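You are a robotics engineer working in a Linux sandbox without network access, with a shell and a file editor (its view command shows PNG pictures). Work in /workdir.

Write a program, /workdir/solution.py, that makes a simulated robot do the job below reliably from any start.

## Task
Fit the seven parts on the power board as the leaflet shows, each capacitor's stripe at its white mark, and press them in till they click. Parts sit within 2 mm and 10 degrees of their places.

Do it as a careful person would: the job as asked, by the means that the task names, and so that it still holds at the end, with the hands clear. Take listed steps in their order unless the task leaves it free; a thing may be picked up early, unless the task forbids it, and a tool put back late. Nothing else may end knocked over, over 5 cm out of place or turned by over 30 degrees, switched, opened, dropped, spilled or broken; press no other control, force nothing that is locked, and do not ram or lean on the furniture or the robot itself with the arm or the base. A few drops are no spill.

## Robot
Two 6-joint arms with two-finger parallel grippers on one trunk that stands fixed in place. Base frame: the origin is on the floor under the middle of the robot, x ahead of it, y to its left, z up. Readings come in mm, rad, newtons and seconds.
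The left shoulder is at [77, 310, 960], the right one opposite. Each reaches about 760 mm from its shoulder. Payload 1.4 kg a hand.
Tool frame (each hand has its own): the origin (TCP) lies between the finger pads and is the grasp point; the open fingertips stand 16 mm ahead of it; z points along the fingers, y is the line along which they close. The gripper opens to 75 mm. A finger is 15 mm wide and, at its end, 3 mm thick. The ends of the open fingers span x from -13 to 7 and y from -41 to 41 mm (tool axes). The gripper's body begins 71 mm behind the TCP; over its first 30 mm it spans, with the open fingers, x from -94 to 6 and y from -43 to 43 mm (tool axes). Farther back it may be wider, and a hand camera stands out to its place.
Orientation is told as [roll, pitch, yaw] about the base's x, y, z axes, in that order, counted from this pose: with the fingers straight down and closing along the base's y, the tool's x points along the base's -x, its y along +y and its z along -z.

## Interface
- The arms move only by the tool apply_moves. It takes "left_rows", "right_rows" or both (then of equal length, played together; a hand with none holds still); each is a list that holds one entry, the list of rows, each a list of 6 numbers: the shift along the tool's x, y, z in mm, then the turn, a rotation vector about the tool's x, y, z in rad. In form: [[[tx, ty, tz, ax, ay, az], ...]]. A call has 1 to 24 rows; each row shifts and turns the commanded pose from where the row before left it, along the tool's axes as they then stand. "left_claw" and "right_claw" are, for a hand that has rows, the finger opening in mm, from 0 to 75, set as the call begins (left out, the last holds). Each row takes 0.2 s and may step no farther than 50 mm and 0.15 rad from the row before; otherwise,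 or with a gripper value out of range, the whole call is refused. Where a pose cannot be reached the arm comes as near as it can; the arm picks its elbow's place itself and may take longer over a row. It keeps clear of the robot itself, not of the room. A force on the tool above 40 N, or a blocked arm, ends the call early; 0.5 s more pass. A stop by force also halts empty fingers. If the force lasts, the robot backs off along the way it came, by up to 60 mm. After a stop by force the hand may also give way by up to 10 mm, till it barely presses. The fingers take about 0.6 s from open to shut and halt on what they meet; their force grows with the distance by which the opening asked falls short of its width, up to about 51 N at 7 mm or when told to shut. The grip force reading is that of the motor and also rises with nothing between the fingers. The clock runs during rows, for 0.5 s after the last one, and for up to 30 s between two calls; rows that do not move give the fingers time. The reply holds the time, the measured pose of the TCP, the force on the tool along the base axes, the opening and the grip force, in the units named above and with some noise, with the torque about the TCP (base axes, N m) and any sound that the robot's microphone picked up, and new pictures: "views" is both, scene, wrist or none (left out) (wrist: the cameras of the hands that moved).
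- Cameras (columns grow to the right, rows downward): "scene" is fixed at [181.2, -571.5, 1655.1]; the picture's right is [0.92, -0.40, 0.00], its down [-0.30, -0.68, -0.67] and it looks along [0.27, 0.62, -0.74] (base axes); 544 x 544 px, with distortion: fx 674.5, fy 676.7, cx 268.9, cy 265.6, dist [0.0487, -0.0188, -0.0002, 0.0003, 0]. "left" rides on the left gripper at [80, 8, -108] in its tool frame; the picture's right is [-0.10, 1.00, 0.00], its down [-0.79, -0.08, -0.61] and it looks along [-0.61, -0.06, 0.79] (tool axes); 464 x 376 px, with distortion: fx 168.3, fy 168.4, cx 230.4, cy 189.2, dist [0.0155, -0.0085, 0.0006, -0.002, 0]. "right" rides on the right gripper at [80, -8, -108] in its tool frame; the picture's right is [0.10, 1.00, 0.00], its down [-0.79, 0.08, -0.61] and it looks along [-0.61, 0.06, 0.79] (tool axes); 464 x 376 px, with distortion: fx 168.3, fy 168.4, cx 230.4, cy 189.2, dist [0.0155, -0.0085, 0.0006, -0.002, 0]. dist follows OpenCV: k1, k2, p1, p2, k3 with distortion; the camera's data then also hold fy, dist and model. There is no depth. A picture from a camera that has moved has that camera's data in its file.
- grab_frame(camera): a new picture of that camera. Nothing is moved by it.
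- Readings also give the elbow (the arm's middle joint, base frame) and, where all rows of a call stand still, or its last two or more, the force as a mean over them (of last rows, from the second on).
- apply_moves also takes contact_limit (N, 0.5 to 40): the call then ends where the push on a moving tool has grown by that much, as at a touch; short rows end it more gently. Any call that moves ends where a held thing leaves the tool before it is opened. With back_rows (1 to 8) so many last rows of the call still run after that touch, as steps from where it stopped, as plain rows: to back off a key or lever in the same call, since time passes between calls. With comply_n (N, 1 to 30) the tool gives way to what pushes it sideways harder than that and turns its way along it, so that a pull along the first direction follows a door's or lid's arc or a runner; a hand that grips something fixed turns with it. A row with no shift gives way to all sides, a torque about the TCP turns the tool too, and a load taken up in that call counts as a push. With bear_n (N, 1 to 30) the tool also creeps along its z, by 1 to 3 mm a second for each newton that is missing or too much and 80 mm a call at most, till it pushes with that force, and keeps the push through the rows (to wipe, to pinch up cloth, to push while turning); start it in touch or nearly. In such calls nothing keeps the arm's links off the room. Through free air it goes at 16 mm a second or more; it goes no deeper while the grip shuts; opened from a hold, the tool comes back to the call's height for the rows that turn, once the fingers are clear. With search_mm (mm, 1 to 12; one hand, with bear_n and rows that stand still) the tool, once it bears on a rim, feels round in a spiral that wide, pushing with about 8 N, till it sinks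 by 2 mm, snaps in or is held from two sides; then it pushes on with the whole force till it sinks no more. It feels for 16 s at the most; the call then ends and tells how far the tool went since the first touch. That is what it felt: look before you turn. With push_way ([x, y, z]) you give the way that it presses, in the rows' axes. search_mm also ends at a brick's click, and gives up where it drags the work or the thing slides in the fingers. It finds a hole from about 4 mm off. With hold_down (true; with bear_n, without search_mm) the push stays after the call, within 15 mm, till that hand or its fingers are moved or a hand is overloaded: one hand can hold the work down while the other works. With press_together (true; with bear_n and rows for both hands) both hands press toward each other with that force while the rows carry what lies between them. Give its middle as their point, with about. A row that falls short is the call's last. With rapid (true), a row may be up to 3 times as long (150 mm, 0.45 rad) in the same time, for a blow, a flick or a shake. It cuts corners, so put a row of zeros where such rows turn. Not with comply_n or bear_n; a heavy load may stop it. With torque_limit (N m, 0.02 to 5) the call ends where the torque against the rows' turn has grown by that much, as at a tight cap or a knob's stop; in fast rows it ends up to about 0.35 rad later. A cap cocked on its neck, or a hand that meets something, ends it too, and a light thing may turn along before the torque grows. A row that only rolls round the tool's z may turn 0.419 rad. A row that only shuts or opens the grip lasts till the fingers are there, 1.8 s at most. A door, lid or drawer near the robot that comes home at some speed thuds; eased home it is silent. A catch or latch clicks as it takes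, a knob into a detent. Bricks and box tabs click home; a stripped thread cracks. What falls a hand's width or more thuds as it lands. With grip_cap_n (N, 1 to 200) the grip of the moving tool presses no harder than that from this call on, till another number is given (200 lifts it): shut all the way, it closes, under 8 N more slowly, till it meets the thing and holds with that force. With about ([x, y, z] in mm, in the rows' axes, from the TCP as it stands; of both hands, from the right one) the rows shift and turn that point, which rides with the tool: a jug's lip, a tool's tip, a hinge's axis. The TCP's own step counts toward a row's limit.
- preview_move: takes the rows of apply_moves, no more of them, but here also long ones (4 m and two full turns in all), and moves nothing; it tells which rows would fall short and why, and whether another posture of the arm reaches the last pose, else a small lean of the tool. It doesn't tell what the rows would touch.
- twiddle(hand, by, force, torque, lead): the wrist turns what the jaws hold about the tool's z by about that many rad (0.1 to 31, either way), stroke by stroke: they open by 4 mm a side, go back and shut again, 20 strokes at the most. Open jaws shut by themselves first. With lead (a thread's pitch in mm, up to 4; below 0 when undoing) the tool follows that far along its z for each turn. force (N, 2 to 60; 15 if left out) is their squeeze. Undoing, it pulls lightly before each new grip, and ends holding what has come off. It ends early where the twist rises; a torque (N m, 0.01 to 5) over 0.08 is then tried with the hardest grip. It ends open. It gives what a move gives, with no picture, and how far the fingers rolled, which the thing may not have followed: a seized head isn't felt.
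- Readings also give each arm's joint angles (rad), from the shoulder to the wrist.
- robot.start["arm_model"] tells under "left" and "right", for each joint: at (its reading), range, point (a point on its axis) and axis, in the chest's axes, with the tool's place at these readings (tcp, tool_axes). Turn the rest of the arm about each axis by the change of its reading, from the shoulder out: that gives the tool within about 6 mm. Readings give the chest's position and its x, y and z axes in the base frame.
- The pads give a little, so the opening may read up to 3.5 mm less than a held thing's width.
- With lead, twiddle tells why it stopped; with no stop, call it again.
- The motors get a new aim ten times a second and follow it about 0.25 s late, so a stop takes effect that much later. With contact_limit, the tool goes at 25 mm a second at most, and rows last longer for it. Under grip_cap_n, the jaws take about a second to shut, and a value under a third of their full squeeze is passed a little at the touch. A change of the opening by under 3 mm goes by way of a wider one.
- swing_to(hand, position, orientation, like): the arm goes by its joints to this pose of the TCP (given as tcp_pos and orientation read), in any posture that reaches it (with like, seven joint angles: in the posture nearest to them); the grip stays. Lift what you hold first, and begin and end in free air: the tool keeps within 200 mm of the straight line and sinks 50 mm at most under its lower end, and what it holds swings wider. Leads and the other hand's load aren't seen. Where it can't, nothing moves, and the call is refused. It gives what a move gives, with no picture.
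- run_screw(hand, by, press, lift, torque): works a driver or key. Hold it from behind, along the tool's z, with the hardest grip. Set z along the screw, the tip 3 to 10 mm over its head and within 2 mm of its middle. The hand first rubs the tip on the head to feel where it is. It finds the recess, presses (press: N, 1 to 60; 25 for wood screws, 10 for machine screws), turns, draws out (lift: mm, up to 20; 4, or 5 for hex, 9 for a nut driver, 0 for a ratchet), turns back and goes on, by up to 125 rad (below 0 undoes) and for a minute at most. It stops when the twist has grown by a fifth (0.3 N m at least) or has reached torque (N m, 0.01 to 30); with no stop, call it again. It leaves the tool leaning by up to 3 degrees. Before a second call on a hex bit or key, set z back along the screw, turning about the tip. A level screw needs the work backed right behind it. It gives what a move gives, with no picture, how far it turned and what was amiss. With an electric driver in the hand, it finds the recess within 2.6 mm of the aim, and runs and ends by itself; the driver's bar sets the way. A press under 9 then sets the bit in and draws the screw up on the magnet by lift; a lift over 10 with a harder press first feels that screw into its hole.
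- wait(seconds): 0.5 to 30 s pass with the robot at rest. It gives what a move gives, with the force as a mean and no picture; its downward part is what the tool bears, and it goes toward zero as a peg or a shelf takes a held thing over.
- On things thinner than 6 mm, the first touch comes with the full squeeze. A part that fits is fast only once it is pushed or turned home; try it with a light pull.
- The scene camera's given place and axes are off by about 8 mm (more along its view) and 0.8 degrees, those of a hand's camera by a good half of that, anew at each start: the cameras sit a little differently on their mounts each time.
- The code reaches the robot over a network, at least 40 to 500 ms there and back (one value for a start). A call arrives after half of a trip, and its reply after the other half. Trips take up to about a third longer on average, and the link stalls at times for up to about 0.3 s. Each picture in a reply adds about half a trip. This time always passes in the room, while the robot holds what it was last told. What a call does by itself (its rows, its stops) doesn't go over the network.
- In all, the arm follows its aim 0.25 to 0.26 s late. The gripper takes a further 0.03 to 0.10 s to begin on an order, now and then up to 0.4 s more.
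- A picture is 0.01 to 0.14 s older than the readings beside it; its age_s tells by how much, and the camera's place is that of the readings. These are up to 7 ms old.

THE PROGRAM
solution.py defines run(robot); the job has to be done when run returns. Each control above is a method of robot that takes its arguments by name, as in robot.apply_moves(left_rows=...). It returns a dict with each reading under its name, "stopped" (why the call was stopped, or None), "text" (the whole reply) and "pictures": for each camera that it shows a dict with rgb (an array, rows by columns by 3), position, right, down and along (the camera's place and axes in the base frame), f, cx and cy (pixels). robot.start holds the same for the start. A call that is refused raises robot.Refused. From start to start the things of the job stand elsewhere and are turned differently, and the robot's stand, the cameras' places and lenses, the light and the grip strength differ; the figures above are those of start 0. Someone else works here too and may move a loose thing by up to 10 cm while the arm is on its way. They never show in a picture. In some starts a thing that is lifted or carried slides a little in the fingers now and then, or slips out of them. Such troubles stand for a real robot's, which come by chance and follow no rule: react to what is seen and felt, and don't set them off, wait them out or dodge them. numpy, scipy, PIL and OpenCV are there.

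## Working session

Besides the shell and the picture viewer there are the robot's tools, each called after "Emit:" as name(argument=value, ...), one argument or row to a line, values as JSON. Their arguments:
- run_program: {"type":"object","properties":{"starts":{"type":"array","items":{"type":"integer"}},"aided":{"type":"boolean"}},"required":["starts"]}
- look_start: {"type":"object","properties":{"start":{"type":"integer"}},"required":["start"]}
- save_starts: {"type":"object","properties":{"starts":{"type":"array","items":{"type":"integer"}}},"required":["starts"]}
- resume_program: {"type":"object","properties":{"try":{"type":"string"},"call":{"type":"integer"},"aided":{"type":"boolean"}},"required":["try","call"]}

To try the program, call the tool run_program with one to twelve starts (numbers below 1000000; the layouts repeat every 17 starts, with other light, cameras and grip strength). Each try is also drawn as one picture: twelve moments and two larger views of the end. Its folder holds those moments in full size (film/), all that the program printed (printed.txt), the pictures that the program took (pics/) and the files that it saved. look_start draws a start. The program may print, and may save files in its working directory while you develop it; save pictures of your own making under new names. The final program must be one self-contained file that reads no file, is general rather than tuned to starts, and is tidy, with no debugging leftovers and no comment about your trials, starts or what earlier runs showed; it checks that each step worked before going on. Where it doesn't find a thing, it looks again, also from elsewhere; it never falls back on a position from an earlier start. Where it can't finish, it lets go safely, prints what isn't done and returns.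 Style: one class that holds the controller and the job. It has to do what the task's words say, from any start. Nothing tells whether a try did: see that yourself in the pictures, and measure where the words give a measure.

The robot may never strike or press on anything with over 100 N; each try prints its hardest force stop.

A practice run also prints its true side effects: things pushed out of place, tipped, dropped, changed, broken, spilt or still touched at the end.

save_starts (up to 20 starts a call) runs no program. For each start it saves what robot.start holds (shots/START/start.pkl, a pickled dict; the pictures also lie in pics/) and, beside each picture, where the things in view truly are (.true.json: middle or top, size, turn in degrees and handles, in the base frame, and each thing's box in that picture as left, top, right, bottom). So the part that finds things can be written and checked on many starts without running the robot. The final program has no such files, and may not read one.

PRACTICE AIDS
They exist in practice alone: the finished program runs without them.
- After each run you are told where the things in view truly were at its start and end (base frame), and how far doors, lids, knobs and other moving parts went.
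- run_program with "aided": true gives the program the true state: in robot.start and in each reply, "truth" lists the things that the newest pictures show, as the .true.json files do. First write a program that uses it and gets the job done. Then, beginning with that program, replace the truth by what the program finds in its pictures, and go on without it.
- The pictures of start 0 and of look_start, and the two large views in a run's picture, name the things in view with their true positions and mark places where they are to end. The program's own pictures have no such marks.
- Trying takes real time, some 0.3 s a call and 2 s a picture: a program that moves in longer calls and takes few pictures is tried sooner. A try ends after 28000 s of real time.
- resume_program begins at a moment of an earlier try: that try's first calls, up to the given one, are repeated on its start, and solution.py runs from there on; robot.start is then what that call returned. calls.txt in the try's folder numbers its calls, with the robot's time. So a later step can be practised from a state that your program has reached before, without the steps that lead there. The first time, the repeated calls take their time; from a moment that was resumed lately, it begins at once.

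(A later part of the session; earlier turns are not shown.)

```bash
cd /workdir; cat src/30_parts.py src/35_grasp.py src/40_fit.py
```

```text
# ---------------------------------------------------------------- the parts

# Each material's usual colour, and how much its brightness and its hue vary from face to face.
MATERIALS = dict(black=((0.16, 0.16, 0.18), 0.10, 0.02), blue=((0.16, 0.25, 0.55), 0.12, 0.08),
                 white=((0.75, 0.75, 0.75), 0.18, 0.03), metal=((0.46, 0.46, 0.49), 0.24, 0.06),
                 yellow=((0.68, 0.56, 0.10), 0.16, 0.12), red=((0.6, 0.15, 0.1), 0.12, 0.08),
                 copper=((0.42, 0.22, 0.08), 0.13, 0.07), green=((0.18, 0.36, 0.17), 0.12, 0.07),
                 pink=((0.68, 0.48, 0.55), 0.2, 0.08))
OPPONENT = np.array([[1 / 3, 1 / 3, 1 / 3], [0.5, 0, -0.5], [-0.25, 0.5, -0.25]], np.float32)
PIN_LENGTH = 5.0
FACES, STRIPE = 16, 14


def slab(material, x, y, z):
    low, high = np.array([x, y, z], float).T
    return Record(material=material, axis=None, middle=(low + high) / 2, half=(high - low) / 2)


def rod(material, axis, middle, radius, length, stripe=0.0):
    half = np.full(3, float(radius))
    half[axis] = length / 2
    return Record(material=material, axis=axis, middle=np.array(middle, float), half=half, stripe=stripe)


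def pinch(axis, faces, *patches):
    """Two faces across an axis, and the ranges along the other two axes where fingers find a hold on them."""
    spots = np.array([spot for patch in patches
                      for spot in itertools.product(*(np.arange(low + 0.5, high) for low, high in patch))])
    return Record(way=np.eye(3)[axis], width=faces[1] - faces[0], spots=np.insert(spots, axis, np.mean(faces), 1))


def resting_ways(points, middle):
    """The directions in a part that can point up while it lies on a level face."""
    faces = ConvexHull(points - middle).equations
    feet = -faces[:, :3] * faces[:, 3:]
    steady = (feet @ faces[:, :3].T + faces[:, 3]).max(1) < 0.15
    ways = [UP]
    for face in sorted(faces[steady], key=lambda face: -face[3]):
        if all(angle_between(-face[:3], way) > 25 * DEG for way in ways):
            ways.append(-face[:3])
    return np.array(ways)


def flips(centre, *turns):
    """Turns of a part about a point in it, each given as degrees about its x, y and z."""
    return [pose(None, centre) @ pose(rot_x(x * DEG) @ rot_y(y * DEG) @ rot_z(z * DEG)) @ inv(pose(None, centre))
            for x, y, z in turns]


def make_kind(name, solids, pins, bodies, pinches, twins, half_turn=False):
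    """A part in its own frame: the origin is the middle of its seat and the axes are the board's.

    solids are what is seen of it, bodies the simpler shapes that bound it, pinches where it can be gripped,
    twins the turns after which it looks much the same."""
    solids = solids + [rod("metal", 2, (x, y, -2.2), 0.55, 4.4) for x, y in pins]
    tips = np.array([(x, y, -PIN_LENGTH) for x, y in pins])
    points = [tips]
    for body in bodies:
        surface = box_points(body.half, 5.5)
        if body.axis is not None:
            across = [k for k in range(3) if k != body.axis]
            surface[:, across] /= np.maximum(norm(surface[:, across], axis=1) / body.half[across[0]], 1)[:, None]
        points.append(surface + body.middle)
    points = np.vstack(points)
    low, high = points[len(tips):].min(0), points[len(tips):].max(0)
    middle = (low + high) / 2
    materials = ["white" if face >= STRIPE else solid.material for solid in solids for face in range(FACES)]
    shades = [MATERIALS[material] for material in materials]
    return Record(name=name, solids=solids, tips=tips, bodies=bodies, points=points, half_turn=half_turn,
                  pinches=pinches, twins=twins,
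                  middle=middle, half=(high - low) / 2, height=high[2], radius=norm(points - middle, axis=1).max(),
                  round=len(bodies) == 1 and bodies[0].axis is not None, rests=resting_ways(points, middle),
                  materials=np.array([list(MATERIALS).index(material) for material in materials]),
                  colours=np.array([colour for colour, _, _ in shades]) @ OPPONENT.T,
                  spreads=np.array([(light, hue, hue * 0.6) for _, light, hue in shades]))


def capacitor(name, material, radius, height, pitch):
    can = rod(material, 2, (0, 0, height / 2), radius, height, stripe=31.5 * DEG)
    return make_kind(name, [can, rod("metal", 2, (0, 0, height - 0.4), 0.7 * radius, 1.0)],
                     [(0, -pitch / 2), (0, pitch / 2)], [can], [pinch(0, (-radius, radius), ((-2, 2), (0, height)))],
                     flips(can.middle, (0, 180, 0), *((0, 0, spin) for spin in range(60, 360, 60))))


def barrel_jack():
    body, nose = slab("black", (-11, 7), (-6.4, 6.4), (0, 11)), rod("metal", 0, (9, 0, 5.9), 4.5, 4)
    solids = [body, nose, rod("black", 0, (10.6, 0, 5.9), 2.75, 1.0), slab("metal", (-8.5, -6.2), (-6.6, 6.6), (3.1, 11.2)),
              slab("metal", (-0.5, 3.5), (-1, 1), (10, 11.1))]
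    return make_kind("barrel jack", solids, [(-7.4, 0), (2.6, 0), (-2.4, -4.5)], [body, nose],
                     [pinch(0, (-11, 11), ((-3, 3), (2, 10))), pinch(1, (-6.5, 6.5), ((-11, 7), (0, 11)))],
                     flips((0, 0, 5.7), (90, 0, 0), (180, 0, 0), (270, 0, 0), (0, 0, 180)))


def ring_choke():
    base = slab("black", (-11, 11), (-7, 7), (0, 3))
    solids = [base]
    for angle in np.arange(14) * 360 / 14:
        wound = abs(math.sin(angle * DEG)) > 0.3
        x, z = 7.1 * math.sin(angle * DEG), 13.6 + 7.1 * math.cos(angle * DEG)
        solids.append(rod("copper" if wound else "green", 1, (x, 0, z), 3.1, 8 if wound else 5.8))
    return make_kind("ring choke", solids, [(-7.5, 0), (7.5, 0)], [base, rod("copper", 1, (0, 0, 13.6), 10.4, 10)],
                     [pinch(0, (-10.7, 10.7), ((-5, 5), (11.3, 15.3)), ((-7, 7), (0, 3))),
                      pinch(1, (-5, 5), ((-7, 7), (6, 21)))], flips((0, 0, 12), (0, 180, 0)), half_turn=True)


def transformer():
    base, core = slab("black", (-13, 13), (-13, 13), (0, 3.9)), slab("black", (-14.9, 14.9), (-5.9, 5.9), (3.9, 25.1))
    winding = slab("yellow", (-9.6, 9.6), (-11.2, 11.2), (5.5, 21.2))
    solids = [base, core, winding, slab("yellow", (-15.1, 15.1), (-4.3, 4.3), (5.8, 25.3)),
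              rod("red", 2, (0, -8.2, 21.3), 2.3, 0.8)]
    return make_kind("transformer", solids, [(-4, 10), (4, 10), (-9, -10), (9, -10)], [base, core, winding],
                     [pinch(0, (-15, 15), ((-6, 6), (4, 25))), pinch(1, (-11.5, 11.5), ((-9, 9), (6, 21)))],
                     flips((0, 0, 12), (0, 0, 180)))


def heat_sink():
    chip = slab("black", (-5.1, 5.1), (-7.3, -2.6), (0, 13.5))
    solids = [slab("metal", (-12, 12), (-2.6, 0.5), (0, 27.3)), chip, slab("metal", (-5.1, 5.1), (-3.6, -2.6), (13.5, 20.4)),
              rod("black", 1, (0, -4.7, 17.1), 2.55, 2)]
    solids += [slab("metal", (x - 0.7, x + 0.7), (0.5, 7.4), (0, 27.3)) for x in np.linspace(-11.3, 11.3, 6)]
    return make_kind("heat sink", solids, [(-9, -1.2), (9, -1.2), (0, -5.7)],
                     [slab("metal", (-12, 12), (-2.6, 7.4), (0, 27.3)), chip],
                     [pinch(0, (-12, 12), ((-2.7, 7.3), (0, 27))), pinch(1, (-7.5, 7.5), ((-5, 5), (0, 13)))],
                     flips((0, 2.4, 13.5), (180, 0, 0), (0, 180, 0), (0, 0, 180)))


JACK, CHOKE, TRANSFORMER, HEAT_SINK = barrel_jack(), ring_choke(), transformer(), heat_sink()
SMALL_CAP = capacitor("small capacitor", "blue", 6.5, 21.2, 5)
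LARGE_CAP = capacitor("large capacitor", "black", 11, 31.5, 10)
# The leaflet's steps: what goes where on the board.
LEAFLET = [(JACK, (52.4, -28)), (CHOKE, (-43, -26)), (SMALL_CAP, (44, 29)), (SMALL_CAP, (44, 2)),
           (TRANSFORMER, (0, 20)), (HEAT_SINK, (3, -26.3)), (LARGE_CAP, (-44, 20))]


def part_distance(kind, points):
    """Distance of points, given in the part's frame, from its body."""
    nearest = np.inf
    for body in kind.bodies:
        local, half = points - body.middle, body.half
        if body.axis is not None:
            across = [k for k in range(3) if k != body.axis]
            local = np.stack([norm(local[..., across], axis=-1), local[..., body.axis]], -1)
            half = half[[across[0], body.axis]]
        nearest = np.minimum(nearest, box_distance(local, half))
    return nearest


def fixture(frame, half):
    return Record(pose=frame, back=inv(frame), half=np.array(half, float))


# ---------------------------------------------------------------- grasps

GRASP = np.dtype([("tool", float, (4, 4)), ("width", float), ("area", float), ("centre", float, 3)])
APPROACH_ROOM, RELEASE_ROOM = 14.0, 8.0
BODY_MARGIN = 7.0
STAND_OFF, HOVER = 34.0, 45.0


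def grasps_of(kind):
    """The ways to grip a part: the tool's pose in its frame, the opening, the area held and that area's centre."""
    found = []
    for hold, side, angle in itertools.product(kind.pinches, (1, -1), range(0, 360, 15)):
        across, along = side * hold.way, turn(hold.way * angle * DEG) @ UP
        axes, middle = np.c_[np.cross(across, along), across, along], hold.spots.mean(0)
        spots, points = (hold.spots - middle) @ axes, (kind.points - middle) @ axes
        wider = points[abs(points[:, 1]) > hold.width / 2 + 0.7]
        x, z = (grid.reshape(-1, 1) for grid in np.meshgrid(np.arange(-15, 18.1, 3) - 0.5, np.arange(-27, 3.1, 2)))
        held = np.clip((-off_pad(spots[:, 0] - x, spots[:, 2] - z) - 0.3) / 2.5, 0, 1)
        free = (off_pad(wider[:, 0] - x, wider[:, 2] - z) > 1.5).all(1)
        for k in np.flatnonzero(free & (held.sum(1) > 0.17 * min(len(spots), 200)) & (held.sum(1) > 14)):
            found.append((pose(axes, middle + axes @ (x[k, 0], 0, z[k, 0])), hold.width, held[k].sum(),
                          held[k] @ hold.spots / held[k].sum()))
    return np.array(found, GRASP)


def spun(grasps, angles):
    """The grasps, turned about the part's own axis by each of the angles."""
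    result = np.tile(grasps, (len(angles), 1))
    for row, angle in zip(result, angles):
        row["tool"], row["centre"] = pose(rot_z(angle)) @ row["tool"], row["centre"] @ rot_z(angle).T
    return result.ravel()


def hands_gap(hand, tools, openings, other, other_opening):
    """Distance of a hand, in a stack of poses that are given in the other's tool frame, from that other hand."""
    gaps = np.full(len(tools), np.inf)
    for opening in np.unique(openings):
        some = openings == opening
        for frames, one, two in ((tools[some], (hand, opening), (other, other_opening)),
                                 (inv(tools[some]), (other, other_opening), (hand, opening))):
            fingers, body = carry(frames, finger_points(one[1])), carry(frames, body_points(*one))
            gaps[some] = np.min([gaps[some], finger_distance(fingers, two[1]).min(1),
                                 body_distance(np.hstack([fingers, body]), *two).min(1) - 2 * BODY_MARGIN], 0)
    return gaps


# ---------------------------------------------------------------- drawing a part and fitting it to pictures

NOISE = np.array([0.06, 0.035, 0.025], np.float32)
PICTURE_BLUR = 0.85
EVIDENCE = 0.15
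SCAN_STEP = 1.4


def ray_ways(rays, camera):
    r = camera[..., None, None, :3, :3].astype(np.float32)
    return [rays[..., 0] * r[..., k, 0] + rays[..., 1] * r[..., k, 1] + r[..., k, 2] for k in range(3)]


def cast(solids, rays, camera):
    """Depth and face number where each ray meets the solids; camera, or a stack of them, is given in their frame."""
    way = ray_ways(rays, camera)
    per = [1 / np.where(abs(w) < 1e-6, np.float32(1e-6), w) for w in way]
    span = [abs(p) for p in per]
    depth, label = np.full(way[0].shape, np.inf, np.float32), np.full(way[0].shape, -1, np.int16)
    for number, solid in enumerate(solids):
        offset = np.moveaxis(np.float32(solid.middle - camera[..., None, None, :3, 3]), -1, 0)
        half = solid.half.tolist()
        axes = range(3) if solid.axis is None else [solid.axis]
        enter = [offset[k] * per[k] - half[k] * span[k] for k in axes]
        leave = [near + 2 * half[k] * span[k] for near, k in zip(enter, axes)]
        if solid.axis is not None:
            i, j = (k for k in range(3) if k != solid.axis)
            square = way[i] * way[i] + way[j] * way[j] + 1e-9
            aside = way[i] * offset[j] - way[j] * offset[i]
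            inside = half[i] ** 2 * square - aside * aside
            middle, chord = (way[i] * offset[i] + way[j] * offset[j]) / square, np.sqrt(abs(inside)) / square
            chord = np.copysign(chord, inside)
            enter.append(middle - chord)
            leave.append(middle + chord)
        near = functools.reduce(np.maximum, enter)
        hit = (near < functools.reduce(np.minimum, leave)) & (near < depth) & (near > 0)
        face = (near == enter[1])[hit].astype(np.int16)
        if solid.axis is None:
            face[(near == enter[2])[hit]] = 2
        elif half[i] > 4:
            face += face * (3 * np.clip(aside[hit] / np.sqrt(square[hit]) / half[i] + 1, 0, 1.99)).astype(np.int16)
            if solid.stripe:
                x, y, z = ((near * way[k] - offset[k])[hit] for k in range(3))
                striped = (y * math.tan(solid.stripe) < -abs(x)) & (z > 0.01 - half[2])
                face[striped] = STRIPE + (face[striped] > 0)
        depth[hit], label[hit] = near[hit], face + number * FACES
    return depth, label


def finger_depth(rays, camera, opening, grow):
    """Depth at which rays meet the fingers, grown by a margin; camera is given in the tool's frame."""
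    way, depth = np.stack(ray_ways(rays, camera)), np.full(rays.shape[:2], np.inf, np.float32)
    for side, (thick, slope, front) in itertools.product((1, -1), ((4.9, 0.16, TIP_Z), (2.5, 0.42, -5))):
        planes = np.array([(1, 0, 0, FLAT_X), (0, 0, 1, front), (0, 0, -1, 100), (-0.72, 0, 0.69, 14.6),
                           (0, -side, 0, -opening / 2), (0, side, slope, opening / 2 + thick)])
        planes[:, 3] += grow * np.array([1, 1, 1, 1, 0.3, 1])
        rate = np.tensordot(planes[:, :3].astype(np.float32), way, 1)
        reach = np.float32(planes[:, 3] - planes[:, :3] @ camera[:3, 3])[:, None, None] / (rate + 1e-9)
        near, far = np.where(rate < 0, reach, 0).max(0), np.where(rate < 0, np.inf, reach).min(0)
        depth = np.where(near < far, np.minimum(depth, near), depth)
    return depth


def spread_over(image, known, sigma=1.5):
    """Fills in an image from its known pixels."""
    total = weight = 0
    known = known.astype(np.float32)
    for scale, share in ((1, 1), (2.5, 1e-2), (8, 1e-4)):
        total = total + share * blur(image * known[..., None], sigma * scale)
        weight = weight + share * blur(known, sigma * scale)
    return (total + 1e-9 * image) / (weight[..., None] + 1e-9)


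def ray_grid(half, f, factor=1):
    steps = ((np.arange((2 * half + 1) * factor) + 0.5) / factor - 0.5 - half) / f
    return np.dstack(np.meshgrid(steps, steps)).astype(np.float32)


def make_shot(view, camera, centre, radius, step):
    """What a camera at the same place would show that looks straight at a ball, with pixels of at least step mm."""
    local = (centre - camera[:3, 3]) @ camera[:3, :3]
    turned = pose(turn_between(UP, local))
    grain = norm(local) / view.lens.f * max(local[2] / norm(local), 0.4) ** 1.5
    step = max(step, 0.9 * grain)
    half, f = math.ceil(radius / step) + 2, norm(local) / step
    rays = ray_grid(half, f)
    pixels = project(view.lens, inv(turned), np.dstack([rays, np.ones(rays.shape[:2])])).reshape(rays.shape)
    smooth = 0.5 * math.sqrt(max((step / grain) ** 2 - 1, 0.1))
    rgb = cv2.remap(blur(balanced(view), smooth), pixels.astype(np.float32), None, cv2.INTER_CUBIC)
    return Record(view=view, camera=camera @ turned, turned=turned, f=f, half=half, step=step, rays=rays,
                  fine=ray_grid(half, f, 2), rgb=rgb, image=rgb @ OPPONENT.T, ground=None, weight=min(step / grain, 1.5),
                  blur=math.hypot(PICTURE_BLUR, smooth) * grain / step, slip=0.7,
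                  cover=np.full(rays.shape[:2], np.inf, np.float32), usable=in_picture(view.lens, pixels, 1))


def ground_of(shot, known):
    """What a shot would show without the things in it, given the pixels that show bare ground."""
    filled = np.where(known[..., None], shot.image, spread_over(shot.image, known))
    return cv2.medianBlur(filled.astype(np.float32), 5)


def misfit(difference, spread=NOISE):
    return np.log1p(((difference / spread) ** 2).sum(-1) / 6)


def scan(kind, turns, shots, centre, offsets):
    """Rates a part in each of the turns with its middle at centre plus each of the offsets. More is better."""
    frames = np.array([pose(rotation, centre - rotation @ kind.middle) for rotation in turns])
    used, total = np.unique(kind.materials), 0
    for shot in shots:
        gains = []
        for colour, light, hue in (list(MATERIALS.values())[number] for number in used):
            spread = np.hypot(NOISE, (light, hue, 0.6 * hue))
            gains.append(misfit(shot.image - shot.ground) - misfit(shot.image - OPPONENT @ colour, spread) - 0.15)
        gains = np.clip(gains, -1, 1).astype(np.float32) * (shot.usable & (shot.cover == np.inf))
        size = min(math.ceil(kind.radius / shot.step), shot.half)
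        label = cast(kind.solids, ray_grid(size, shot.f), inv(frames) @ shot.camera)[1]
        drawn = np.where(label < 0, -1, kind.materials[label])[:, None] == used[:, None, None]
        local = (centre + offsets - shot.camera[:3, 3]) @ shot.camera[:3, :3]
        moves = np.rint(local[..., :2] / local[..., 2:] * shot.f).astype(int)
        reach = abs(moves).max()
        rim = reach + size - shot.half
        gains = np.pad(gains, ((0, 0), (rim, rim), (rim, rim))) if rim >= 0 else gains[:, -rim:rim, -rim:rim]
        windows = np.lib.stride_tricks.sliding_window_view(gains, drawn.shape[1:]).reshape((2 * reach + 1) ** 2, -1)
        scores = drawn.reshape(len(frames), -1).astype(np.float32) @ windows.T
        cells = (moves[..., 1] + reach) * (2 * reach + 1) + moves[..., 0] + reach
        total = total + shot.step ** 2 * np.take_along_axis(scores, np.broadcast_to(cells, (len(frames), cells.shape[-1])), 1)
    return total / len(shots)


def compare(kind, frame, shot, soften=0.0, slopes=True):
    """Draws a part into a shot with the colours that fit best. Gives the cost and its normal equations."""
    depth, label = cast(kind.solids, shot.fine, inv(frame) @ shot.camera)
    size = len(shot.rays)
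    result = Record(cost=0.0, normal=np.zeros((6, 6)), pull=np.zeros(6), area=0, miss=1.0)
    present = np.bincount(label.ravel() + 1, minlength=1) > 0
    present[0] = True
    faces = np.flatnonzero(present[1:])
    if not len(faces):
        return result
    pixel = (np.arange(2 * size)[:, None] // 2 * size + np.arange(2 * size) // 2) * (len(faces) + 1)
    shares = np.bincount((pixel + np.cumsum(present)[label + 1] - 1).ravel(), minlength=size * size * (len(faces) + 1))
    shares = blur(shares.reshape(size, size, -1).astype(np.float32) / 4, math.hypot(shot.blur, soften))
    behind, shares = shares[..., :1], shares[..., 1:]
    depth = np.minimum(np.minimum(depth[::2, ::2], depth[1::2, 1::2]), np.minimum(depth[::2, 1::2], depth[1::2, ::2]))
    hidden = (shot.cover < depth) | (shot.cover < np.inf) & (behind[..., 0] > 0.1)
    usable = blur((shot.usable & ~hidden).astype(np.float32), 0.5 + soften) > 0.85
    ground = shot.ground
    if ground is None:
        known = (behind[..., 0] > 0.98) & usable
        ground = np.where(known[..., None], shot.image, spread_over(shot.image, known))
    image, ground = (blur(a, soften) if soften else a for a in (shot.image, ground))
    near = usable & (behind[..., 0] < 0.99)
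    if near.sum() < 10:
        return result
    share, wanted = shares[near], (image - behind * ground)[near]
    usual, stiff = kind.colours[faces], 6 * (NOISE / kind.spreads[faces]) ** 2
    weight = np.ones(len(share), np.float32)
    for _ in range(2):
        gram, target = share.T @ (share * weight[:, None]), (share * weight[:, None]).T @ wanted
        systems = gram + stiff.T[:, :, None] * np.eye(len(faces))
        colours = np.linalg.solve(systems, (target + stiff * usual).T[..., None])[..., 0].T.astype(np.float32)
        miss = (wanted - share @ colours) / NOISE
        weight = 1 / (1 + (miss ** 2).sum(1) / 6)
    odd_colours = (stiff * ((colours - usual) / NOISE) ** 2).sum()
    result.cost = shot.weight * (6 * (-np.log(weight) - misfit((image - ground)[near])).sum() + odd_colours)
    result.area, result.miss = near.sum(), float(-np.log(weight).mean())
    result.drawn = (shares @ colours + behind * ground, usable)  #DBG
    if slopes:
        gy, gx = ((a - b * ground)[near] * (shot.f / NOISE)
                  for a, b in zip(np.gradient(shares @ colours, axis=(0, 1)), np.gradient(1 - behind, axis=(0, 1))))
        solid = depth < np.inf
        z = (blur(np.where(solid, depth, 0), 1.0 + soften) / (blur(solid.astype(np.float32), 1.0 + soften) + 1e-12))[near]
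        z = np.maximum(z, 20)[:, None]
        x, y = shot.rays[near].T[..., None]
        push = np.stack([gx / z, gy / z, -(gx * x + gy * y) / z], -1) @ shot.camera[:3, :3].T
        lever = carry(shot.camera, np.c_[x * z, y * z, z]) - carry(frame, kind.middle)
        slope = -np.concatenate([push, np.cross(lever[:, None], push)], -1)
        for k in range(3):
            weighted = slope[:, k] * weight[:, None]
            shared = share.T @ weighted
            result.normal += shot.weight * (slope[:, k].T @ weighted - shared.T @ np.linalg.solve(systems[k], shared))
            result.pull += shot.weight * weighted.T @ miss[:, k]
    return result


def nudged(kind, frame, step):
    """A part's pose after a small shift and a turn about its middle, both along the world's axes."""
    middle = carry(frame, kind.middle)
    return pose(None, middle + step[:3]) @ pose(turn(step[3:])) @ pose(None, -middle) @ frame


def apart(kind, frame, other):
    """The step that takes a part from the pose other to the pose frame."""
    return np.r_[carry(frame, kind.middle) - carry(other, kind.middle), turn_of(frame[:3, :3] @ other[:3, :3].T)]


def trusting(*spreads):
    return np.diag(1 / np.square(spreads))


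def refine(kind, frame, shots, prior, softens):
    """Fits a part's pose to shots, each of which may be off by its slip.

    prior tells, for a pose, the step by which it is off from what is expected and the information on that."""
    slips = np.zeros((len(shots), 3))
    stiff = np.repeat([1 / shot.slip ** 2 for shot in shots], 3)
    for soften in softens:
        off, trust = prior(frame)
        normal, pull = np.diag(np.r_[[0.03] * 3, [6.0] * 3, stiff]), np.r_[-trust @ off, -stiff * slips.ravel()]
        normal[:6, :6] += trust
        for number, shot in enumerate(shots):
            fit = compare(kind, pose(None, slips[number]) @ frame, shot, soften)
            spread = np.c_[np.eye(6), np.kron(np.eye(len(shots))[number], np.eye(6, 3))]
            normal += EVIDENCE / (1 + soften ** 2) * spread.T @ fit.normal @ spread
            pull += EVIDENCE / (1 + soften ** 2) * spread.T @ fit.pull
        step = np.linalg.solve(normal, pull)
        step *= 1.25 / max(1, norm(step[:3]) / 3, norm(step[3:6]) / 0.25)
        frame, slips = nudged(kind, frame, step[:6]), slips + step[6:].reshape(-1, 3)
    fits = [compare(kind, pose(None, slip) @ frame, shot, slopes=False) for slip, shot in zip(slips, shots)]
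    (off, trust), area = prior(frame), sum(fit.area for fit in fits)
    return Record(kind=kind, pose=frame, slips=slips, spread=inv(normal)[:6, :6], area=area,
                  cost=EVIDENCE * sum(fit.cost for fit in fits) + off @ trust @ off + stiff @ slips.ravel() ** 2,
                  miss=sum(fit.miss * fit.area for fit in fits) / area if area else 9.0)


def resting(kind, frame):
    """The turn about a level axis by which a part is off from lying flat, and the heights it could lie at."""
    up = frame[2, :3]
    way = kind.rests[(kind.rests @ up).argmax()]
    if kind.round and abs(way[2]) < 0.5:
        way = unit(up * (1, 1, 0))
    above = ((kind.middle - kind.points) @ way).max()
    heights = [TABLE_Z + above, BLOCK_Z + above] + [BLOCK_Z + kind.middle[2]] * bool(way[2] > 0.99)
    return turn_of(turn_between(UP, frame[:3, :3] @ way)), np.array(heights)


def lying_prior(kind, tilt, drop):
    """Expects a part to lie flat on the table or on a block, but gives way where it plainly doesn't."""
    def prior(frame):
        lean, heights = resting(kind, frame)
        gaps = carry(frame, kind.middle)[2] - heights
        off = np.r_[0, 0, gaps[abs(gaps).argmin()], lean]
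        lean_spread, drop_spread = math.hypot(tilt, norm(lean) / 4), math.hypot(drop, off[2] / 3)
        return off, trusting(1e3, 1e3, drop_spread, lean_spread, lean_spread, 1e3)
    return prior


def centred(kind, grip, grasp):
    """A part's pose in the hand, once the fingers have brought it to their middle and squared it up."""
    way = grip[1, :3] * (1, 1, 0) if kind.round else grasp["tool"][:3, 1]
    centre = carry(grip, grasp["centre"])
    return pose(turn_between(grip[:3, :3] @ way, (0, 1, 0)), centre * (1, 0, 1)) @ pose(None, -centre) @ grip


def holding_prior(kind, grip, slide, tilt, spin):
    """Expects a part near a pose in the hand; the fingers leave it free to slide and tilt between them."""
    spread = np.diag(np.square([slide, 0.6, slide, 0.012, tilt, 0.012]))
    spread[3:, 3:] += kind.round * spin ** 2 * np.outer(grip[:3, 2], grip[:3, 2])
    trust = inv(spread)
    return lambda frame: (apart(kind, frame, grip), trust)


def distinct(fits, count):
    """The best of the fits that differ from each other."""
    kept = []
    for fit in sorted(fits, key=lambda fit: fit.cost):
        if len(kept) < count and not any(alike(fit, other) for other in kept):
            kept.append(fit)
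    return kept


def alike(fit, other, angle=27 * DEG):
    if fit.kind is not other.kind:
        return False
    steps = [apart(fit.kind, fit.pose @ pose(rot_z(spin)), other.pose) for spin in (0, math.pi)[:1 + fit.kind.half_turn]]
    return any(norm(step[:3]) < 7 and norm(step[3:]) < angle for step in steps)


def lying_guesses(kind, shots, centre, reach, count):
    """The likeliest ways in which a part of this kind lies near centre."""
    ways = list(kind.rests)
    if kind.round:
        ways = [UP, -UP] + [rot_z(spin * DEG) @ (1, 0, 0) for spin in range(0, 360, 60)]
    turns = np.array([rot_z(yaw * DEG) @ turn_between(way, UP) for way in ways for yaw in range(0, 360, 20)])
    steps = np.arange(-reach, reach + 0.1, SCAN_STEP)
    level = np.array([(x, y, 0) for x in steps for y in steps if math.hypot(x, y) <= reach])
    heights = np.repeat([resting(kind, pose(rotation))[1][[0, 1, -1]] for rotation in turns[::18]], 18, 0)
    heights[:, 2] = np.where(heights[:, 2] == heights[:, 1], heights[:, :2].mean(1), heights[:, 2])
    offsets = (level + (heights - centre[2])[..., None, None] * UP).reshape(len(turns), -1, 3)
    scores = scan(kind, turns, shots, centre, offsets)
    return distinct([Record(kind=kind, cost=-row.max(), pose=pose(rotation, centre + moves[row.argmax()] - rotation @ kind.middle))
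                     for rotation, moves, row in zip(turns, offsets, scores) if row.max() > max(0.6 * scores.max(), 5)], count)
```

```bash
cd /workdir; cat src/45_map.py src/50_rig.py src/60_plan.py
```

```text
# ---------------------------------------------------------------- maps of the table

HOLDER, BLOCKS = ("holder", "tabs"), ("first block", "second block")
MAP_STEP = 2.0
MAP_X, MAP_Y = np.arange(170, 860, MAP_STEP), np.arange(-520, 520, MAP_STEP)


def ramp(values, low, high):
    return np.clip((values - low) / (high - low), 0, 1)


def white_of(rgb, usual):
    """The pixel values that white would have, judged by the pink of the blocks; usual if they aren't in view."""
    small = cv2.resize(rgb, None, fx=0.5, fy=0.5, interpolation=cv2.INTER_AREA)
    r, g, b = np.log(small + 4.0).transpose(2, 0, 1)
    pink = ((r + b) / 2 - g > 0.12) & (abs(r - b - 0.15) < 0.5) & (g > 4.1)
    pixels = small[cv2.erode(pink.astype(np.uint8), np.ones((3, 3))) > 0].astype(float)
    if len(pixels) < 40:
        return usual
    return np.median(pixels[pixels[:, 1] >= np.median(pixels[:, 1])], 0) / MATERIALS["pink"][0]


def hues(rgb):
    """Brightness, green over red and blue over green of each pixel of a balanced picture."""
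    r, g, b = np.log(np.maximum(rgb, 0) + 0.02).transpose(2, 0, 1)
    return rgb.mean(2), g - r, b - g


def teal_share(rgb):
    light, green, blue = hues(rgb)
    return (ramp(green, 0.1, 0.2) * ramp(blue, -0.2, -0.1) * ramp(blue - 0.15 * green, 0.34, 0.24)
            * ramp(light, 0.05, 0.1))


def pink_share(rgb):
    light, green, blue = hues(rgb)
    return ramp(green, -0.12, -0.2) * ramp(blue, -0.08, 0.0) * ramp(blue, 0.45, 0.35) * ramp(light, 0.12, 0.2)


def bare_share(rgb, at_block_side):
    """Tells bare table and blocks from parts, which mirror them in duller and darker colours."""
    light, green, blue = hues(rgb)
    table = ramp(green - np.interp(light, (0.2, 0.42), (0.48, 0.07)), -0.06, 0.06) * ramp(abs(blue - 0.14), 0.14, 0.08)
    top = ramp(abs(green + 0.34), 0.1, 0.06) * ramp(abs(blue - 0.13), 0.09, 0.06) * ramp(light, 0.2, 0.27)
    side = ramp(green, -0.09, -0.15) * ramp(abs(blue - 0.16), 0.13, 0.09) * ramp(light, 0.07, 0.11)
    return np.maximum(table, np.where(at_block_side, side, top))


def board_share(rgb):
    _, green, blue = hues(rgb)
    return ramp(green, 0.05, 0.15) * ramp(blue, -0.1, -0.2)


def paper_share(rgb):
    light, green, blue = hues(rgb)
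    return ramp(light, 0.36, 0.48) * ramp(abs(green), 0.2, 0.12) * ramp(abs(blue), 0.25, 0.15)


def mean_seen(maps):
    return (np.nansum(maps, 0) / np.maximum(np.isfinite(maps).sum(0), 1)).astype(np.float32)


def best_box(evidence, length, width, yaws, rims=(10, 10, 10)):
    """The rectangle of a map that holds the most evidence against that on its rims (front, back, ends).

    Gives its contrast and its pose, whose y runs along its length."""
    def mean_over(image, along, across, offset=0.0):
        size = round(along / MAP_STEP / 2) * 2 + 1, round(across / MAP_STEP / 2) * 2 + 1
        total = cv2.boxFilter(image, -1, size[::-1], normalize=False, borderType=cv2.BORDER_CONSTANT)
        return np.roll(total, -round(offset / MAP_STEP), 1), size[0] * size[1]

    front, back, ends = rims
    middle, best = np.array([len(MAP_X) - 1, len(MAP_Y) - 1]) / 2, (-1.0, None)
    for yaw in yaws:
        spin = rot_z(yaw)[:2, :2]
        warp = np.c_[spin, middle - spin @ (middle + (100, 0))]
        turned = cv2.warpAffine(evidence, warp, (len(MAP_X) + 200, len(MAP_Y)), flags=cv2.INTER_LINEAR | cv2.WARP_INVERSE_MAP)
        inner, cells = mean_over(turned, length, width)
        outer, more = mean_over(turned, length + 2 * ends, width + front + back, (back - front) / 2)
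        score = inner / cells - (outer - inner) / (more - cells)
        row, column = np.unravel_index(score.argmax(), score.shape)
        if score.max() > best[0]:
            x, y = warp @ (column, row, 1) * MAP_STEP + (MAP_X[0], MAP_Y[0])
            best = (score.max(), pose(rot_z(yaw), (x, y, TABLE_Z)))
    return best


def map_points(height=TABLE_Z):
    x, y = np.meshgrid(MAP_X, MAP_Y)
    return np.dstack([x, y, np.full(x.shape, height)])


class Mishap(Exception):
    """A step that didn't work."""


class BoardFitter:
    """The arms' controller and the job."""

    def __init__(self, robot):
        self.robot = robot
        self.reply = robot.start
        self.lens = {name: make_lens(picture) for name, picture in robot.start["pictures"].items()}
        self.command = {hand: self.read_pose(hand) for hand in SIDE}
        self.mount = {hand: inv(self.command[hand]) @ camera_pose(robot.start["pictures"][hand]) for hand in SIDE}
        self.joints = {hand: self.read_joints(hand) for hand in SIDE}
        self.slack = {hand: np.zeros(6) for hand in SIDE}
        self.unknowns = {hand: USUAL.copy() for hand in SIDE}
        self.claw = {hand: 75.0 for hand in SIDE}
        self.board = None
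        self.sightings = []
        self.heard = ""
        self.prepare_job()

    # ------------------------------------------------------------ readings

    def read_pose(self, hand):
        rotation = Rotation.from_euler("xyz", self.reply[hand + "_orientation"]).as_matrix()
        return pose(rotation @ DOWN, self.reply[hand + "_tcp_pos"])

    def read_joints(self, hand):
        q, side = np.delete(self.reply[hand + "_joint angles"], 2), SIDE[hand]
        q = np.array([-side * q[0], q[1], q[2], q[3], side * (q[4] - math.pi / 2), side * q[5]])
        finer = inverse(hand, self.read_pose(hand), -0.05)
        return finer if finer is not None and abs(finer - q).max() < 0.01 else q

    def force(self, hand):
        return np.array(self.reply[hand + "_ft_force"])

    def opening(self, hand):
        return self.reply[hand + "_grip_width"]

    def tool(self, hand):
        """Where the tool truly is."""
        return true_pose(hand, self.unknowns[hand], self.joints[hand], self.slack[hand])

    def joints_for(self, hand, target, margin=0.02):
        """The motor angles that truly bring the tool to target; None if it is out of reach."""
        q = inverse(hand, inv(base_error(hand, self.unknowns[hand])) @ target, -0.1)
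        if q is None:
            return None
        q = q - joint_error(hand, self.unknowns[hand], q, self.slack[hand])
        return q if leeway(q) >= margin else None

    def rough_joints(self, hand, targets):
        return solve(hand, inv(base_error(hand, self.unknowns[hand])) @ targets) - self.unknowns[hand][:6]

    def absorb(self, reply, ways=()):
        """Takes in a reply, and follows the play in the joints along the ways that they were told to go."""
        self.reply = reply
        self.heard += " ".join(row for row in reply["text"].lower().split("\n") if "heard" in row)
        for hand in SIDE:
            motor, passed = self.joints[hand], []
            for q in dict(ways).get(hand, [])[:-1]:
                motor = np.clip(motor, q - DEAD_BAND, q + DEAD_BAND)
                passed.append(motor)
            for q in passed + [self.read_joints(hand)]:
                self.slack[hand] = np.clip(self.slack[hand] + (q - self.joints[hand]) / PLAY, -1, 1)
                self.joints[hand] = q

    # ------------------------------------------------------------ motion

    def drive(self, ways, rest=1, claws=(), views=None, **options):
        """Sends the hands through lists of commanded joint angles. Tells whether they went all the way."""
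        self.claw.update(claws)
        length = max(len(way) for way in ways.values()) + rest
        frames = {}
        for hand, way in ways.items():
            frames[hand] = [self.command[hand]]
            for q in way:
                frames[hand] += line(frames[hand][-1], forward(hand, q), 49.0, 0.149)
            length = max(length, len(frames[hand]) - 1 + rest)
        for way in frames.values():
            way += [way[-1]] * (length + 1 - len(way))
        for first in range(0, length, 24):
            order, told = dict(options), {}
            for hand, way in frames.items():
                part = way[first:first + 25]
                order[hand + "_rows"] = [[twist_of(inv(a) @ b).tolist() for a, b in zip(part, part[1:])]]
                order[hand + "_claw"] = float(self.claw[hand])
                told[hand] = [q for q in (inverse(hand, frame) for frame in part[1:]) if q is not None]
            if views and first + 24 >= length:
                order["views"] = views
            reply = self.robot.apply_moves(**order)
            self.absorb(reply, () if reply["stopped"] else told)
            for hand, way in frames.items():
                part = way[first:first + 25]
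                self.command[hand] = self.stopped_at(hand, part) if reply["stopped"] else part[-1]
            if "out of reach" in reply["text"]:
                for hand in frames:
                    self.let_rest(hand)
                return False
            if reply["stopped"]:
                return False
        return True

    def let_rest(self, hand):
        """Makes the measured pose the commanded one, so that the arm stops pressing."""
        self.command[hand] = self.read_pose(hand)
        try:
            self.absorb(self.robot.swing_to(hand=hand, position=self.reply[hand + "_tcp_pos"],
                                            orientation=self.reply[hand + "_orientation"],
                                            like=self.reply[hand + "_joint angles"]))
        except self.robot.Refused as refusal:
            print(f"The {hand} arm can't be eased: {refusal}")

    def stopped_at(self, hand, frames):
        """The commanded pose after a stop: on the way of the rows, as far along as the tool got."""
        if "is now the measured one" in self.reply["text"]:
            return self.read_pose(hand)
        way = frames[:1] + [step for a, b in zip(frames, frames[1:]) for step in line(a, b, 0.5, 0.005)]
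        reached = inv(self.read_pose(hand))
        return min(way, key=lambda frame: norm(twist_of(reached @ frame) * (1, 1, 1, 50, 50, 50)))

    def against_friction(self, hand, way, lead=0.0):
        """Commands for a way of motor angles: each joint is led by as much as its friction holds it back."""
        commands, last = [], self.joints[hand]
        for q in way:
            commands.append(np.clip(q + DEAD_BAND * np.clip((q - last) / 0.002, -1, 1) + lead, LOWEST, HIGHEST))
            last = q
        return commands

    def joints_along(self, hand, frames):
        way = [self.joints_for(hand, frame, 0.0) for frame in frames]
        if any(q is None for q in way):
            raise Mishap(f"the {hand} hand can't reach its aim")
        return way

    def straight(self, hand, target, step=12.0, rest=1, **options):
        """Takes the tool straight to target. Tells whether it went all the way."""
        way = self.joints_along(hand, line(self.tool(hand), target, step, 0.1))
        return self.drive({hand: self.against_friction(hand, way)}, rest, **options)

    def approach(self, hand, target, back, tolerance, lead=0.0, tries=4, least=0.0, **options):
        """Brings the tool to target from the place that lies by back from it. Gives the lead that this takes.

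        The joints stick and slip alike each time, so a miss is made up for by backing off and coming again."""
        for _ in range(tries):
            start, end = self.joints_along(hand, [pose(None, back) @ target, target])
            run = np.copysign(np.maximum(abs(end - start), least), end - start)
            count = math.ceil(norm(back) / 7)
            way = joint_line(hand, self.joints[hand], end - run, 12.0, 0.1) + [end - run * k / count for k in range(count, -1, -1)]
            self.drive({hand: self.against_friction(hand, way, lead)}, 1, **options)
            miss = self.joints_along(hand, [target])[0] - self.joints[hand]
            self.log("  approach", hand, deg6(np.r_[self.tool(hand)[:3, 3] - target[:3, 3], turn_of(self.tool(hand) @ inv(target))]), np.rint(miss * 1e3), np.rint(run * 1e3), self.force(hand))  #DBG
            lead = lead + np.clip(miss, -0.012, 0.012)
            if norm(self.tool(hand)[:3, 3] - target[:3, 3]) < tolerance:
                break
        return lead

    def set_claw(self, hand, width, rest=3, **options):
        self.drive({hand: []}, rest, {hand: width}, **options)

    # ------------------------------------------------------------ pictures and calibration

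    def view(self, hand, picture):
        rgb = picture["rgb"]
        self.white[hand] = white_of(rgb, self.white[hand])
        return Record(hand=hand, rgb=rgb, lens=self.lens[hand], q=self.joints[hand], slack=self.slack[hand],
                      opening=self.opening(hand), on_board=None, white=self.white[hand],
                      other=inv(self.tool(hand)) @ self.tool(OTHER[hand]), other_opening=self.opening(OTHER[hand]))

    def look(self, hand):
        picture = self.reply.get("pictures", {}).pop(hand, None)
        if picture is None:
            picture = self.robot.grab_frame(camera=hand)["pictures"][hand]
        return self.view(hand, picture)

    def eye(self, hand):
        """The camera's true pose on the tool."""
        return self.mount[hand] @ twist(self.unknowns[hand][24:])

    def camera(self, view):
        """The camera's pose as the calibrated arm tells it."""
        return true_pose(view.hand, self.unknowns[view.hand], view.q, view.slack) @ self.eye(view.hand)

    def sight_board(self, view, search=0, hidden=None):
        """Matches the board's print in a view and keeps the result for calibration."""
        red = view.rgb[:, :, 0].astype(np.float32) / 255
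        dark = cv2.morphologyEx((view.rgb[:, :, 1] < 75).astype(np.uint8), cv2.MORPH_OPEN, np.ones((5, 5)))
        dark = cv2.dilate(dark, np.ones((7, 7))) > 0
        camera = inv(self.board) @ self.camera(view)
        if search:
            spans = np.arange(-(search // 15), search // 15 + 1)
            camera = search_print(view.lens, camera, red, search, spans * 3 * DEG, np.clip(spans[::2], -1, 1) * 10)
        found = align_print(view.lens, camera, red, dark if hidden is None else dark | hidden,
                            (4, 2, 1.2, 0.7) if search else (2.5, 1.2, 0.7))
        self.log("sight", view.hand, found and (found[2], twist_of(inv(self.camera(view)) @ self.board @ found[0])))  #DBG
        if found is None or found[2] < 0.6:
            return False
        view.on_board = found[0]
        self.sightings.append(Record(hand=view.hand, q=view.q, slack=view.slack, on_board=found[0], spread=found[1]))
        self.calibrate()
        return True

    def calibrate(self):
        """Fits both arms' unknowns and the board's place to all sightings of the board and the fingers."""
        for _ in range(2):
            normal, pull = np.diag(np.r_[1e-4, 1e-4, 1.0, 1 / SPREAD ** 2, 1 / SPREAD ** 2]), np.zeros(63)
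            slot = {"left": np.s_[3:33], "right": np.s_[33:]}
            for hand in SIDE:
                pull[slot[hand]] = (USUAL - self.unknowns[hand]) / SPREAD ** 2
            for seen in self.sightings:
                hand, camera = seen.hand, self.camera(seen)
                local = np.kron(np.eye(2), camera[:3, :3].T)

                def about(centre):
                    return local @ np.block([[np.eye(3), skew(centre - camera[:3, 3])], [np.zeros((3, 3)), np.eye(3)]])

                by_joint = local @ jacobian(hand, seen.q, camera[:3, 3])
                slopes = np.zeros((6, 63))
                slopes[:, :3] = -about(self.board[:3, 3])[:, (0, 1, 5)]
                slopes[:, slot[hand]] = np.c_[by_joint, by_joint * gravity_torque(hand, seen.q),
                                              by_joint * seen.slack, about(ROOT[hand]), np.eye(6)]
                noise = by_joint * (7e-4, 4e-4, 6e-4, 1e-3, 1e-3, 1e-3)
                weight = inv(seen.spread + noise @ noise.T + np.diag([0.02] * 3 + [1e-7] * 3))
                miss = twist_of(inv(camera) @ self.board @ seen.on_board)
                if len(self.sightings) > 8:
                    weight /= max(1.0, miss @ weight @ miss / 30)
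                normal += slopes.T @ weight @ slopes
                pull += slopes.T @ weight @ miss
            step = np.linalg.solve(normal, pull)
            self.board = pose(rot_z(step[2]) @ self.board[:3, :3], self.board[:3, 3] + (step[0], step[1], 0))
            for hand in SIDE:
                self.unknowns[hand] = self.unknowns[hand] + step[slot[hand]]

    # ------------------------------------------------------------ keeping clear

    def stance(self, hand, q=None, opening=None, load=None):
        """The room that an arm takes up, with the part that it holds (load: the part and its pose in the hand)."""
        q = self.joints[hand] if q is None else q
        opening = round(self.claw_width(hand) if opening is None else opening)
        tool = true_pose(hand, self.unknowns[hand], q, self.slack[hand])
        load = self.held[hand] if load is None else load
        balls, radii = arm_balls(hand, q)
        return Record(hand=hand, tool=tool, back=inv(tool), opening=opening, balls=balls, radii=radii,
                      points=carry(tool, hand_points(hand, opening)),
                      load=carry(tool @ load.grip, load.part.kind.points) if load else np.zeros((0, 3)))

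    def claw_width(self, hand):
        return self.opening(hand) if self.held[hand] else self.claw[hand]

    def fixed_gap(self, points):
        """Distance of points from the table and the fixtures."""
        return np.min([points[..., 2] - TABLE_Z] + [box_distance(points @ box.back[:3, :3].T + box.back[:3, 3], box.half)
                                                    for box in self.fixtures.values()], 0)

    def parts_near(self, place, skip=None):
        return [part for part in self.parts if part.pose is not None and part is not skip
                and norm(part.pose[:3, 3] - place) < 200]

    def hand_gaps(self, hand, tools, opening, skip=None, body_margin=0.0):
        """Distance of a hand, in each of a stack of poses, from all that lies and stands about."""
        body = carry(tools, body_points(hand, opening))
        gaps = [self.fixed_gap(carry(tools, finger_points(opening))), self.fixed_gap(body) - body_margin,
                body[..., 0] - TRUNK_X]
        for part in self.parts_near(tools[0, :3, 3], skip):
            local = carry(inv(tools) @ part.pose, part.kind.points)
            gaps += [finger_distance(local, opening), body_distance(local, hand, opening) - body_margin]
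        return np.hstack(gaps).min(1)

    def room_gap(self, stance):
        """Distance of an arm and its load from all that lies and stands about."""
        gaps = [self.hand_gaps(stance.hand, stance.tool[None], stance.opening), self.fixed_gap(stance.balls) - stance.radii]
        if len(stance.load):
            gaps += [self.fixed_gap(stance.load)] + [part_distance(part.kind, carry(inv(part.pose), stance.load))
                                                     for part in self.parts_near(stance.tool[:3, 3])]
        return np.hstack(gaps).min()

    @staticmethod
    def arms_gap(a, b, with_load=True):
        """Distance between the two arms."""
        gap = (norm(a.balls[:, None] - b.balls, axis=2) - a.radii[:, None] - b.radii).min()
        for one, two in ((a, b), (b, a)):
            points = np.vstack([one.points, one.load]) if with_load else one.points
            radii = np.r_[np.zeros(len(points)), one.radii]
            local = carry(two.back, np.vstack([points, one.balls]))
            near = norm(local - (-20, 0, -80), axis=1) < 260
            if near.any():
                gap = min(gap, (hand_distance(local[near], two.hand, two.opening) - radii[near]).min())
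        return gap

    def gap(self, hand, q, other=None):
        stance = self.stance(hand, q)
        return min(self.room_gap(stance), self.arms_gap(stance, other or self.stance(OTHER[hand])))

    def route(self, hand, goal):
        """A way of motor angles to goal that keeps clear of everything; None if none is found."""
        other, start = self.stance(OTHER[hand]), self.joints[hand]
        ends = [(forward(hand, q)[:3, 3], min(self.gap(hand, q, other), 25.0) - 3) for q in (start, goal)]

        def clear(a, b):
            for q in joint_line(hand, a, b, 20.0, 0.12):
                place = forward(hand, q)[:3, 3]
                if self.gap(hand, q, other) < min([22.0] + [gap + 0.15 * norm(place - end) for end, gap in ends]):
                    return False
            return True

        def eased(q, height, back):
            frame = forward(hand, q)
            return inverse(hand, shift(z=height) @ frame @ shift(z=-back))

        def ways():
            yield []
            for height, back in ((40, 20), (0, 70), (100, 30)):
                first, last = eased(start, height, back), eased(goal, height, back)
                for via in ([first], [last], [first, last], [first, self.rest_joints[hand], last]):
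                    yield [q for q in via if q is not None]
            chance = np.random.default_rng(0)
            for _ in range(60):
                middle = start + (goal - start) * chance.uniform(0.2, 0.8) + chance.normal(0, 0.35, 6) - (0, 0.2, 0, 0, 0, 0)
                yield [np.clip(middle, LOWEST + 0.05, HIGHEST - 0.05)]

        for via in ways():
            stops = [start] + via + [goal]
            if all(clear(a, b) for a, b in zip(stops, stops[1:])):
                return [q for a, b in zip(stops, stops[1:]) for q in joint_line(hand, a, b, 36.0, 0.12)]
        return None

    def travel(self, hand, goal, rest=2, **options):
        """Takes an arm to the motor angles goal by a clear way."""
        way = self.route(hand, goal)
        if way is None:
            raise Mishap(f"no clear way for the {hand} arm")
        if not self.drive({hand: self.against_friction(hand, way)}, rest, **options):
            raise Mishap(f"the {hand} arm was stopped on its way")

    def park(self, hand):
        if abs(self.joints[hand] - self.rest_joints[hand]).max() > 0.1:
            self.travel(hand, self.rest_joints[hand], 0)

    # ------------------------------------------------------------ choosing where to look from

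    def sight_gap(self, start, end, stances, reach):
        """How near hands come to the line of sight, from the camera to within reach of its end."""
        length = norm(end - start)
        points = start + unit(end - start) * np.arange(30, max(length - reach, 31), 4)[:, None]
        return min(hand_distance(carry(s.back, points), s.hand, s.opening).min() for s in stances)

    def joints_to_see(self, hand, aim, margin=0.06):
        """Motor angles that bring the camera to the place of aim, with the tool along its axes."""
        return self.joints_for(hand, aim @ pose(None, -self.eye(hand)[:3, 3]), margin)

    def viewpoint(self, hand, target, cost, distances, elevations, reach=10.0, margin=15.0):
        """Motor angles for a free view of target. cost rates the camera's place; None if there is no view."""
        other, options = self.stance(OTHER[hand]), []
        turns = np.array(list(itertools.product((22, 34, 12), (0, -25, 25), (0, -45, 45, -90, 90))))
        penalties = abs(turns - (22, 0, 0)) @ (1 / 100, 1 / 150, 1 / 400)
        ahead = inv(aimed_camera(np.zeros(3), 0, 0, 0, 37.6, 0, 0))
        turns = np.array([ahead @ aimed_camera(np.zeros(3), 0, 0, 0, *angles) for angles in turns])
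        for way in itertools.product(distances, elevations, range(-150, 151, 15)):
            aim = aimed_camera(target, *way, 37.6, 0, 0)
            rating = cost(aim[:3, 3])
            if rating is not None and self.sight_gap(aim[:3, 3], target, [other], reach) > 2:
                tools = aim @ turns @ pose(None, -self.eye(hand)[:3, 3])
                q = self.rough_joints(hand, tools)
                totals = rating + penalties + 0.08 * abs(q - self.joints[hand]).max(1)
                usable = (leeway(q) > 0.07) & (tools[:, 2, 3] > TABLE_Z + TIP_Z + margin)
                options += zip(totals[usable], tools[usable])
        options.sort(key=lambda option: option[0])
        opening = round(self.claw_width(hand))
        for first in range(0, len(options), 100):
            tools = np.array([tool for _, tool in options[first:first + 100]])
            fingers = carry(other.back @ tools, finger_points(opening)[::3])
            tools = tools[hand_distance(fingers, other.hand, other.opening).min(1) > margin]
            for tool in tools[self.hand_gaps(hand, tools, opening) > margin] if len(tools) else ():
                q = self.joints_for(hand, tool)
                stance = None if q is None else self.stance(hand, q)
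                if (stance and self.arms_gap(stance, other) > margin and self.room_gap(stance) > margin
                        and self.sight_gap((tool @ self.eye(hand))[:3, 3], target, [stance], 0) > 6):
                    return q
        return None
```

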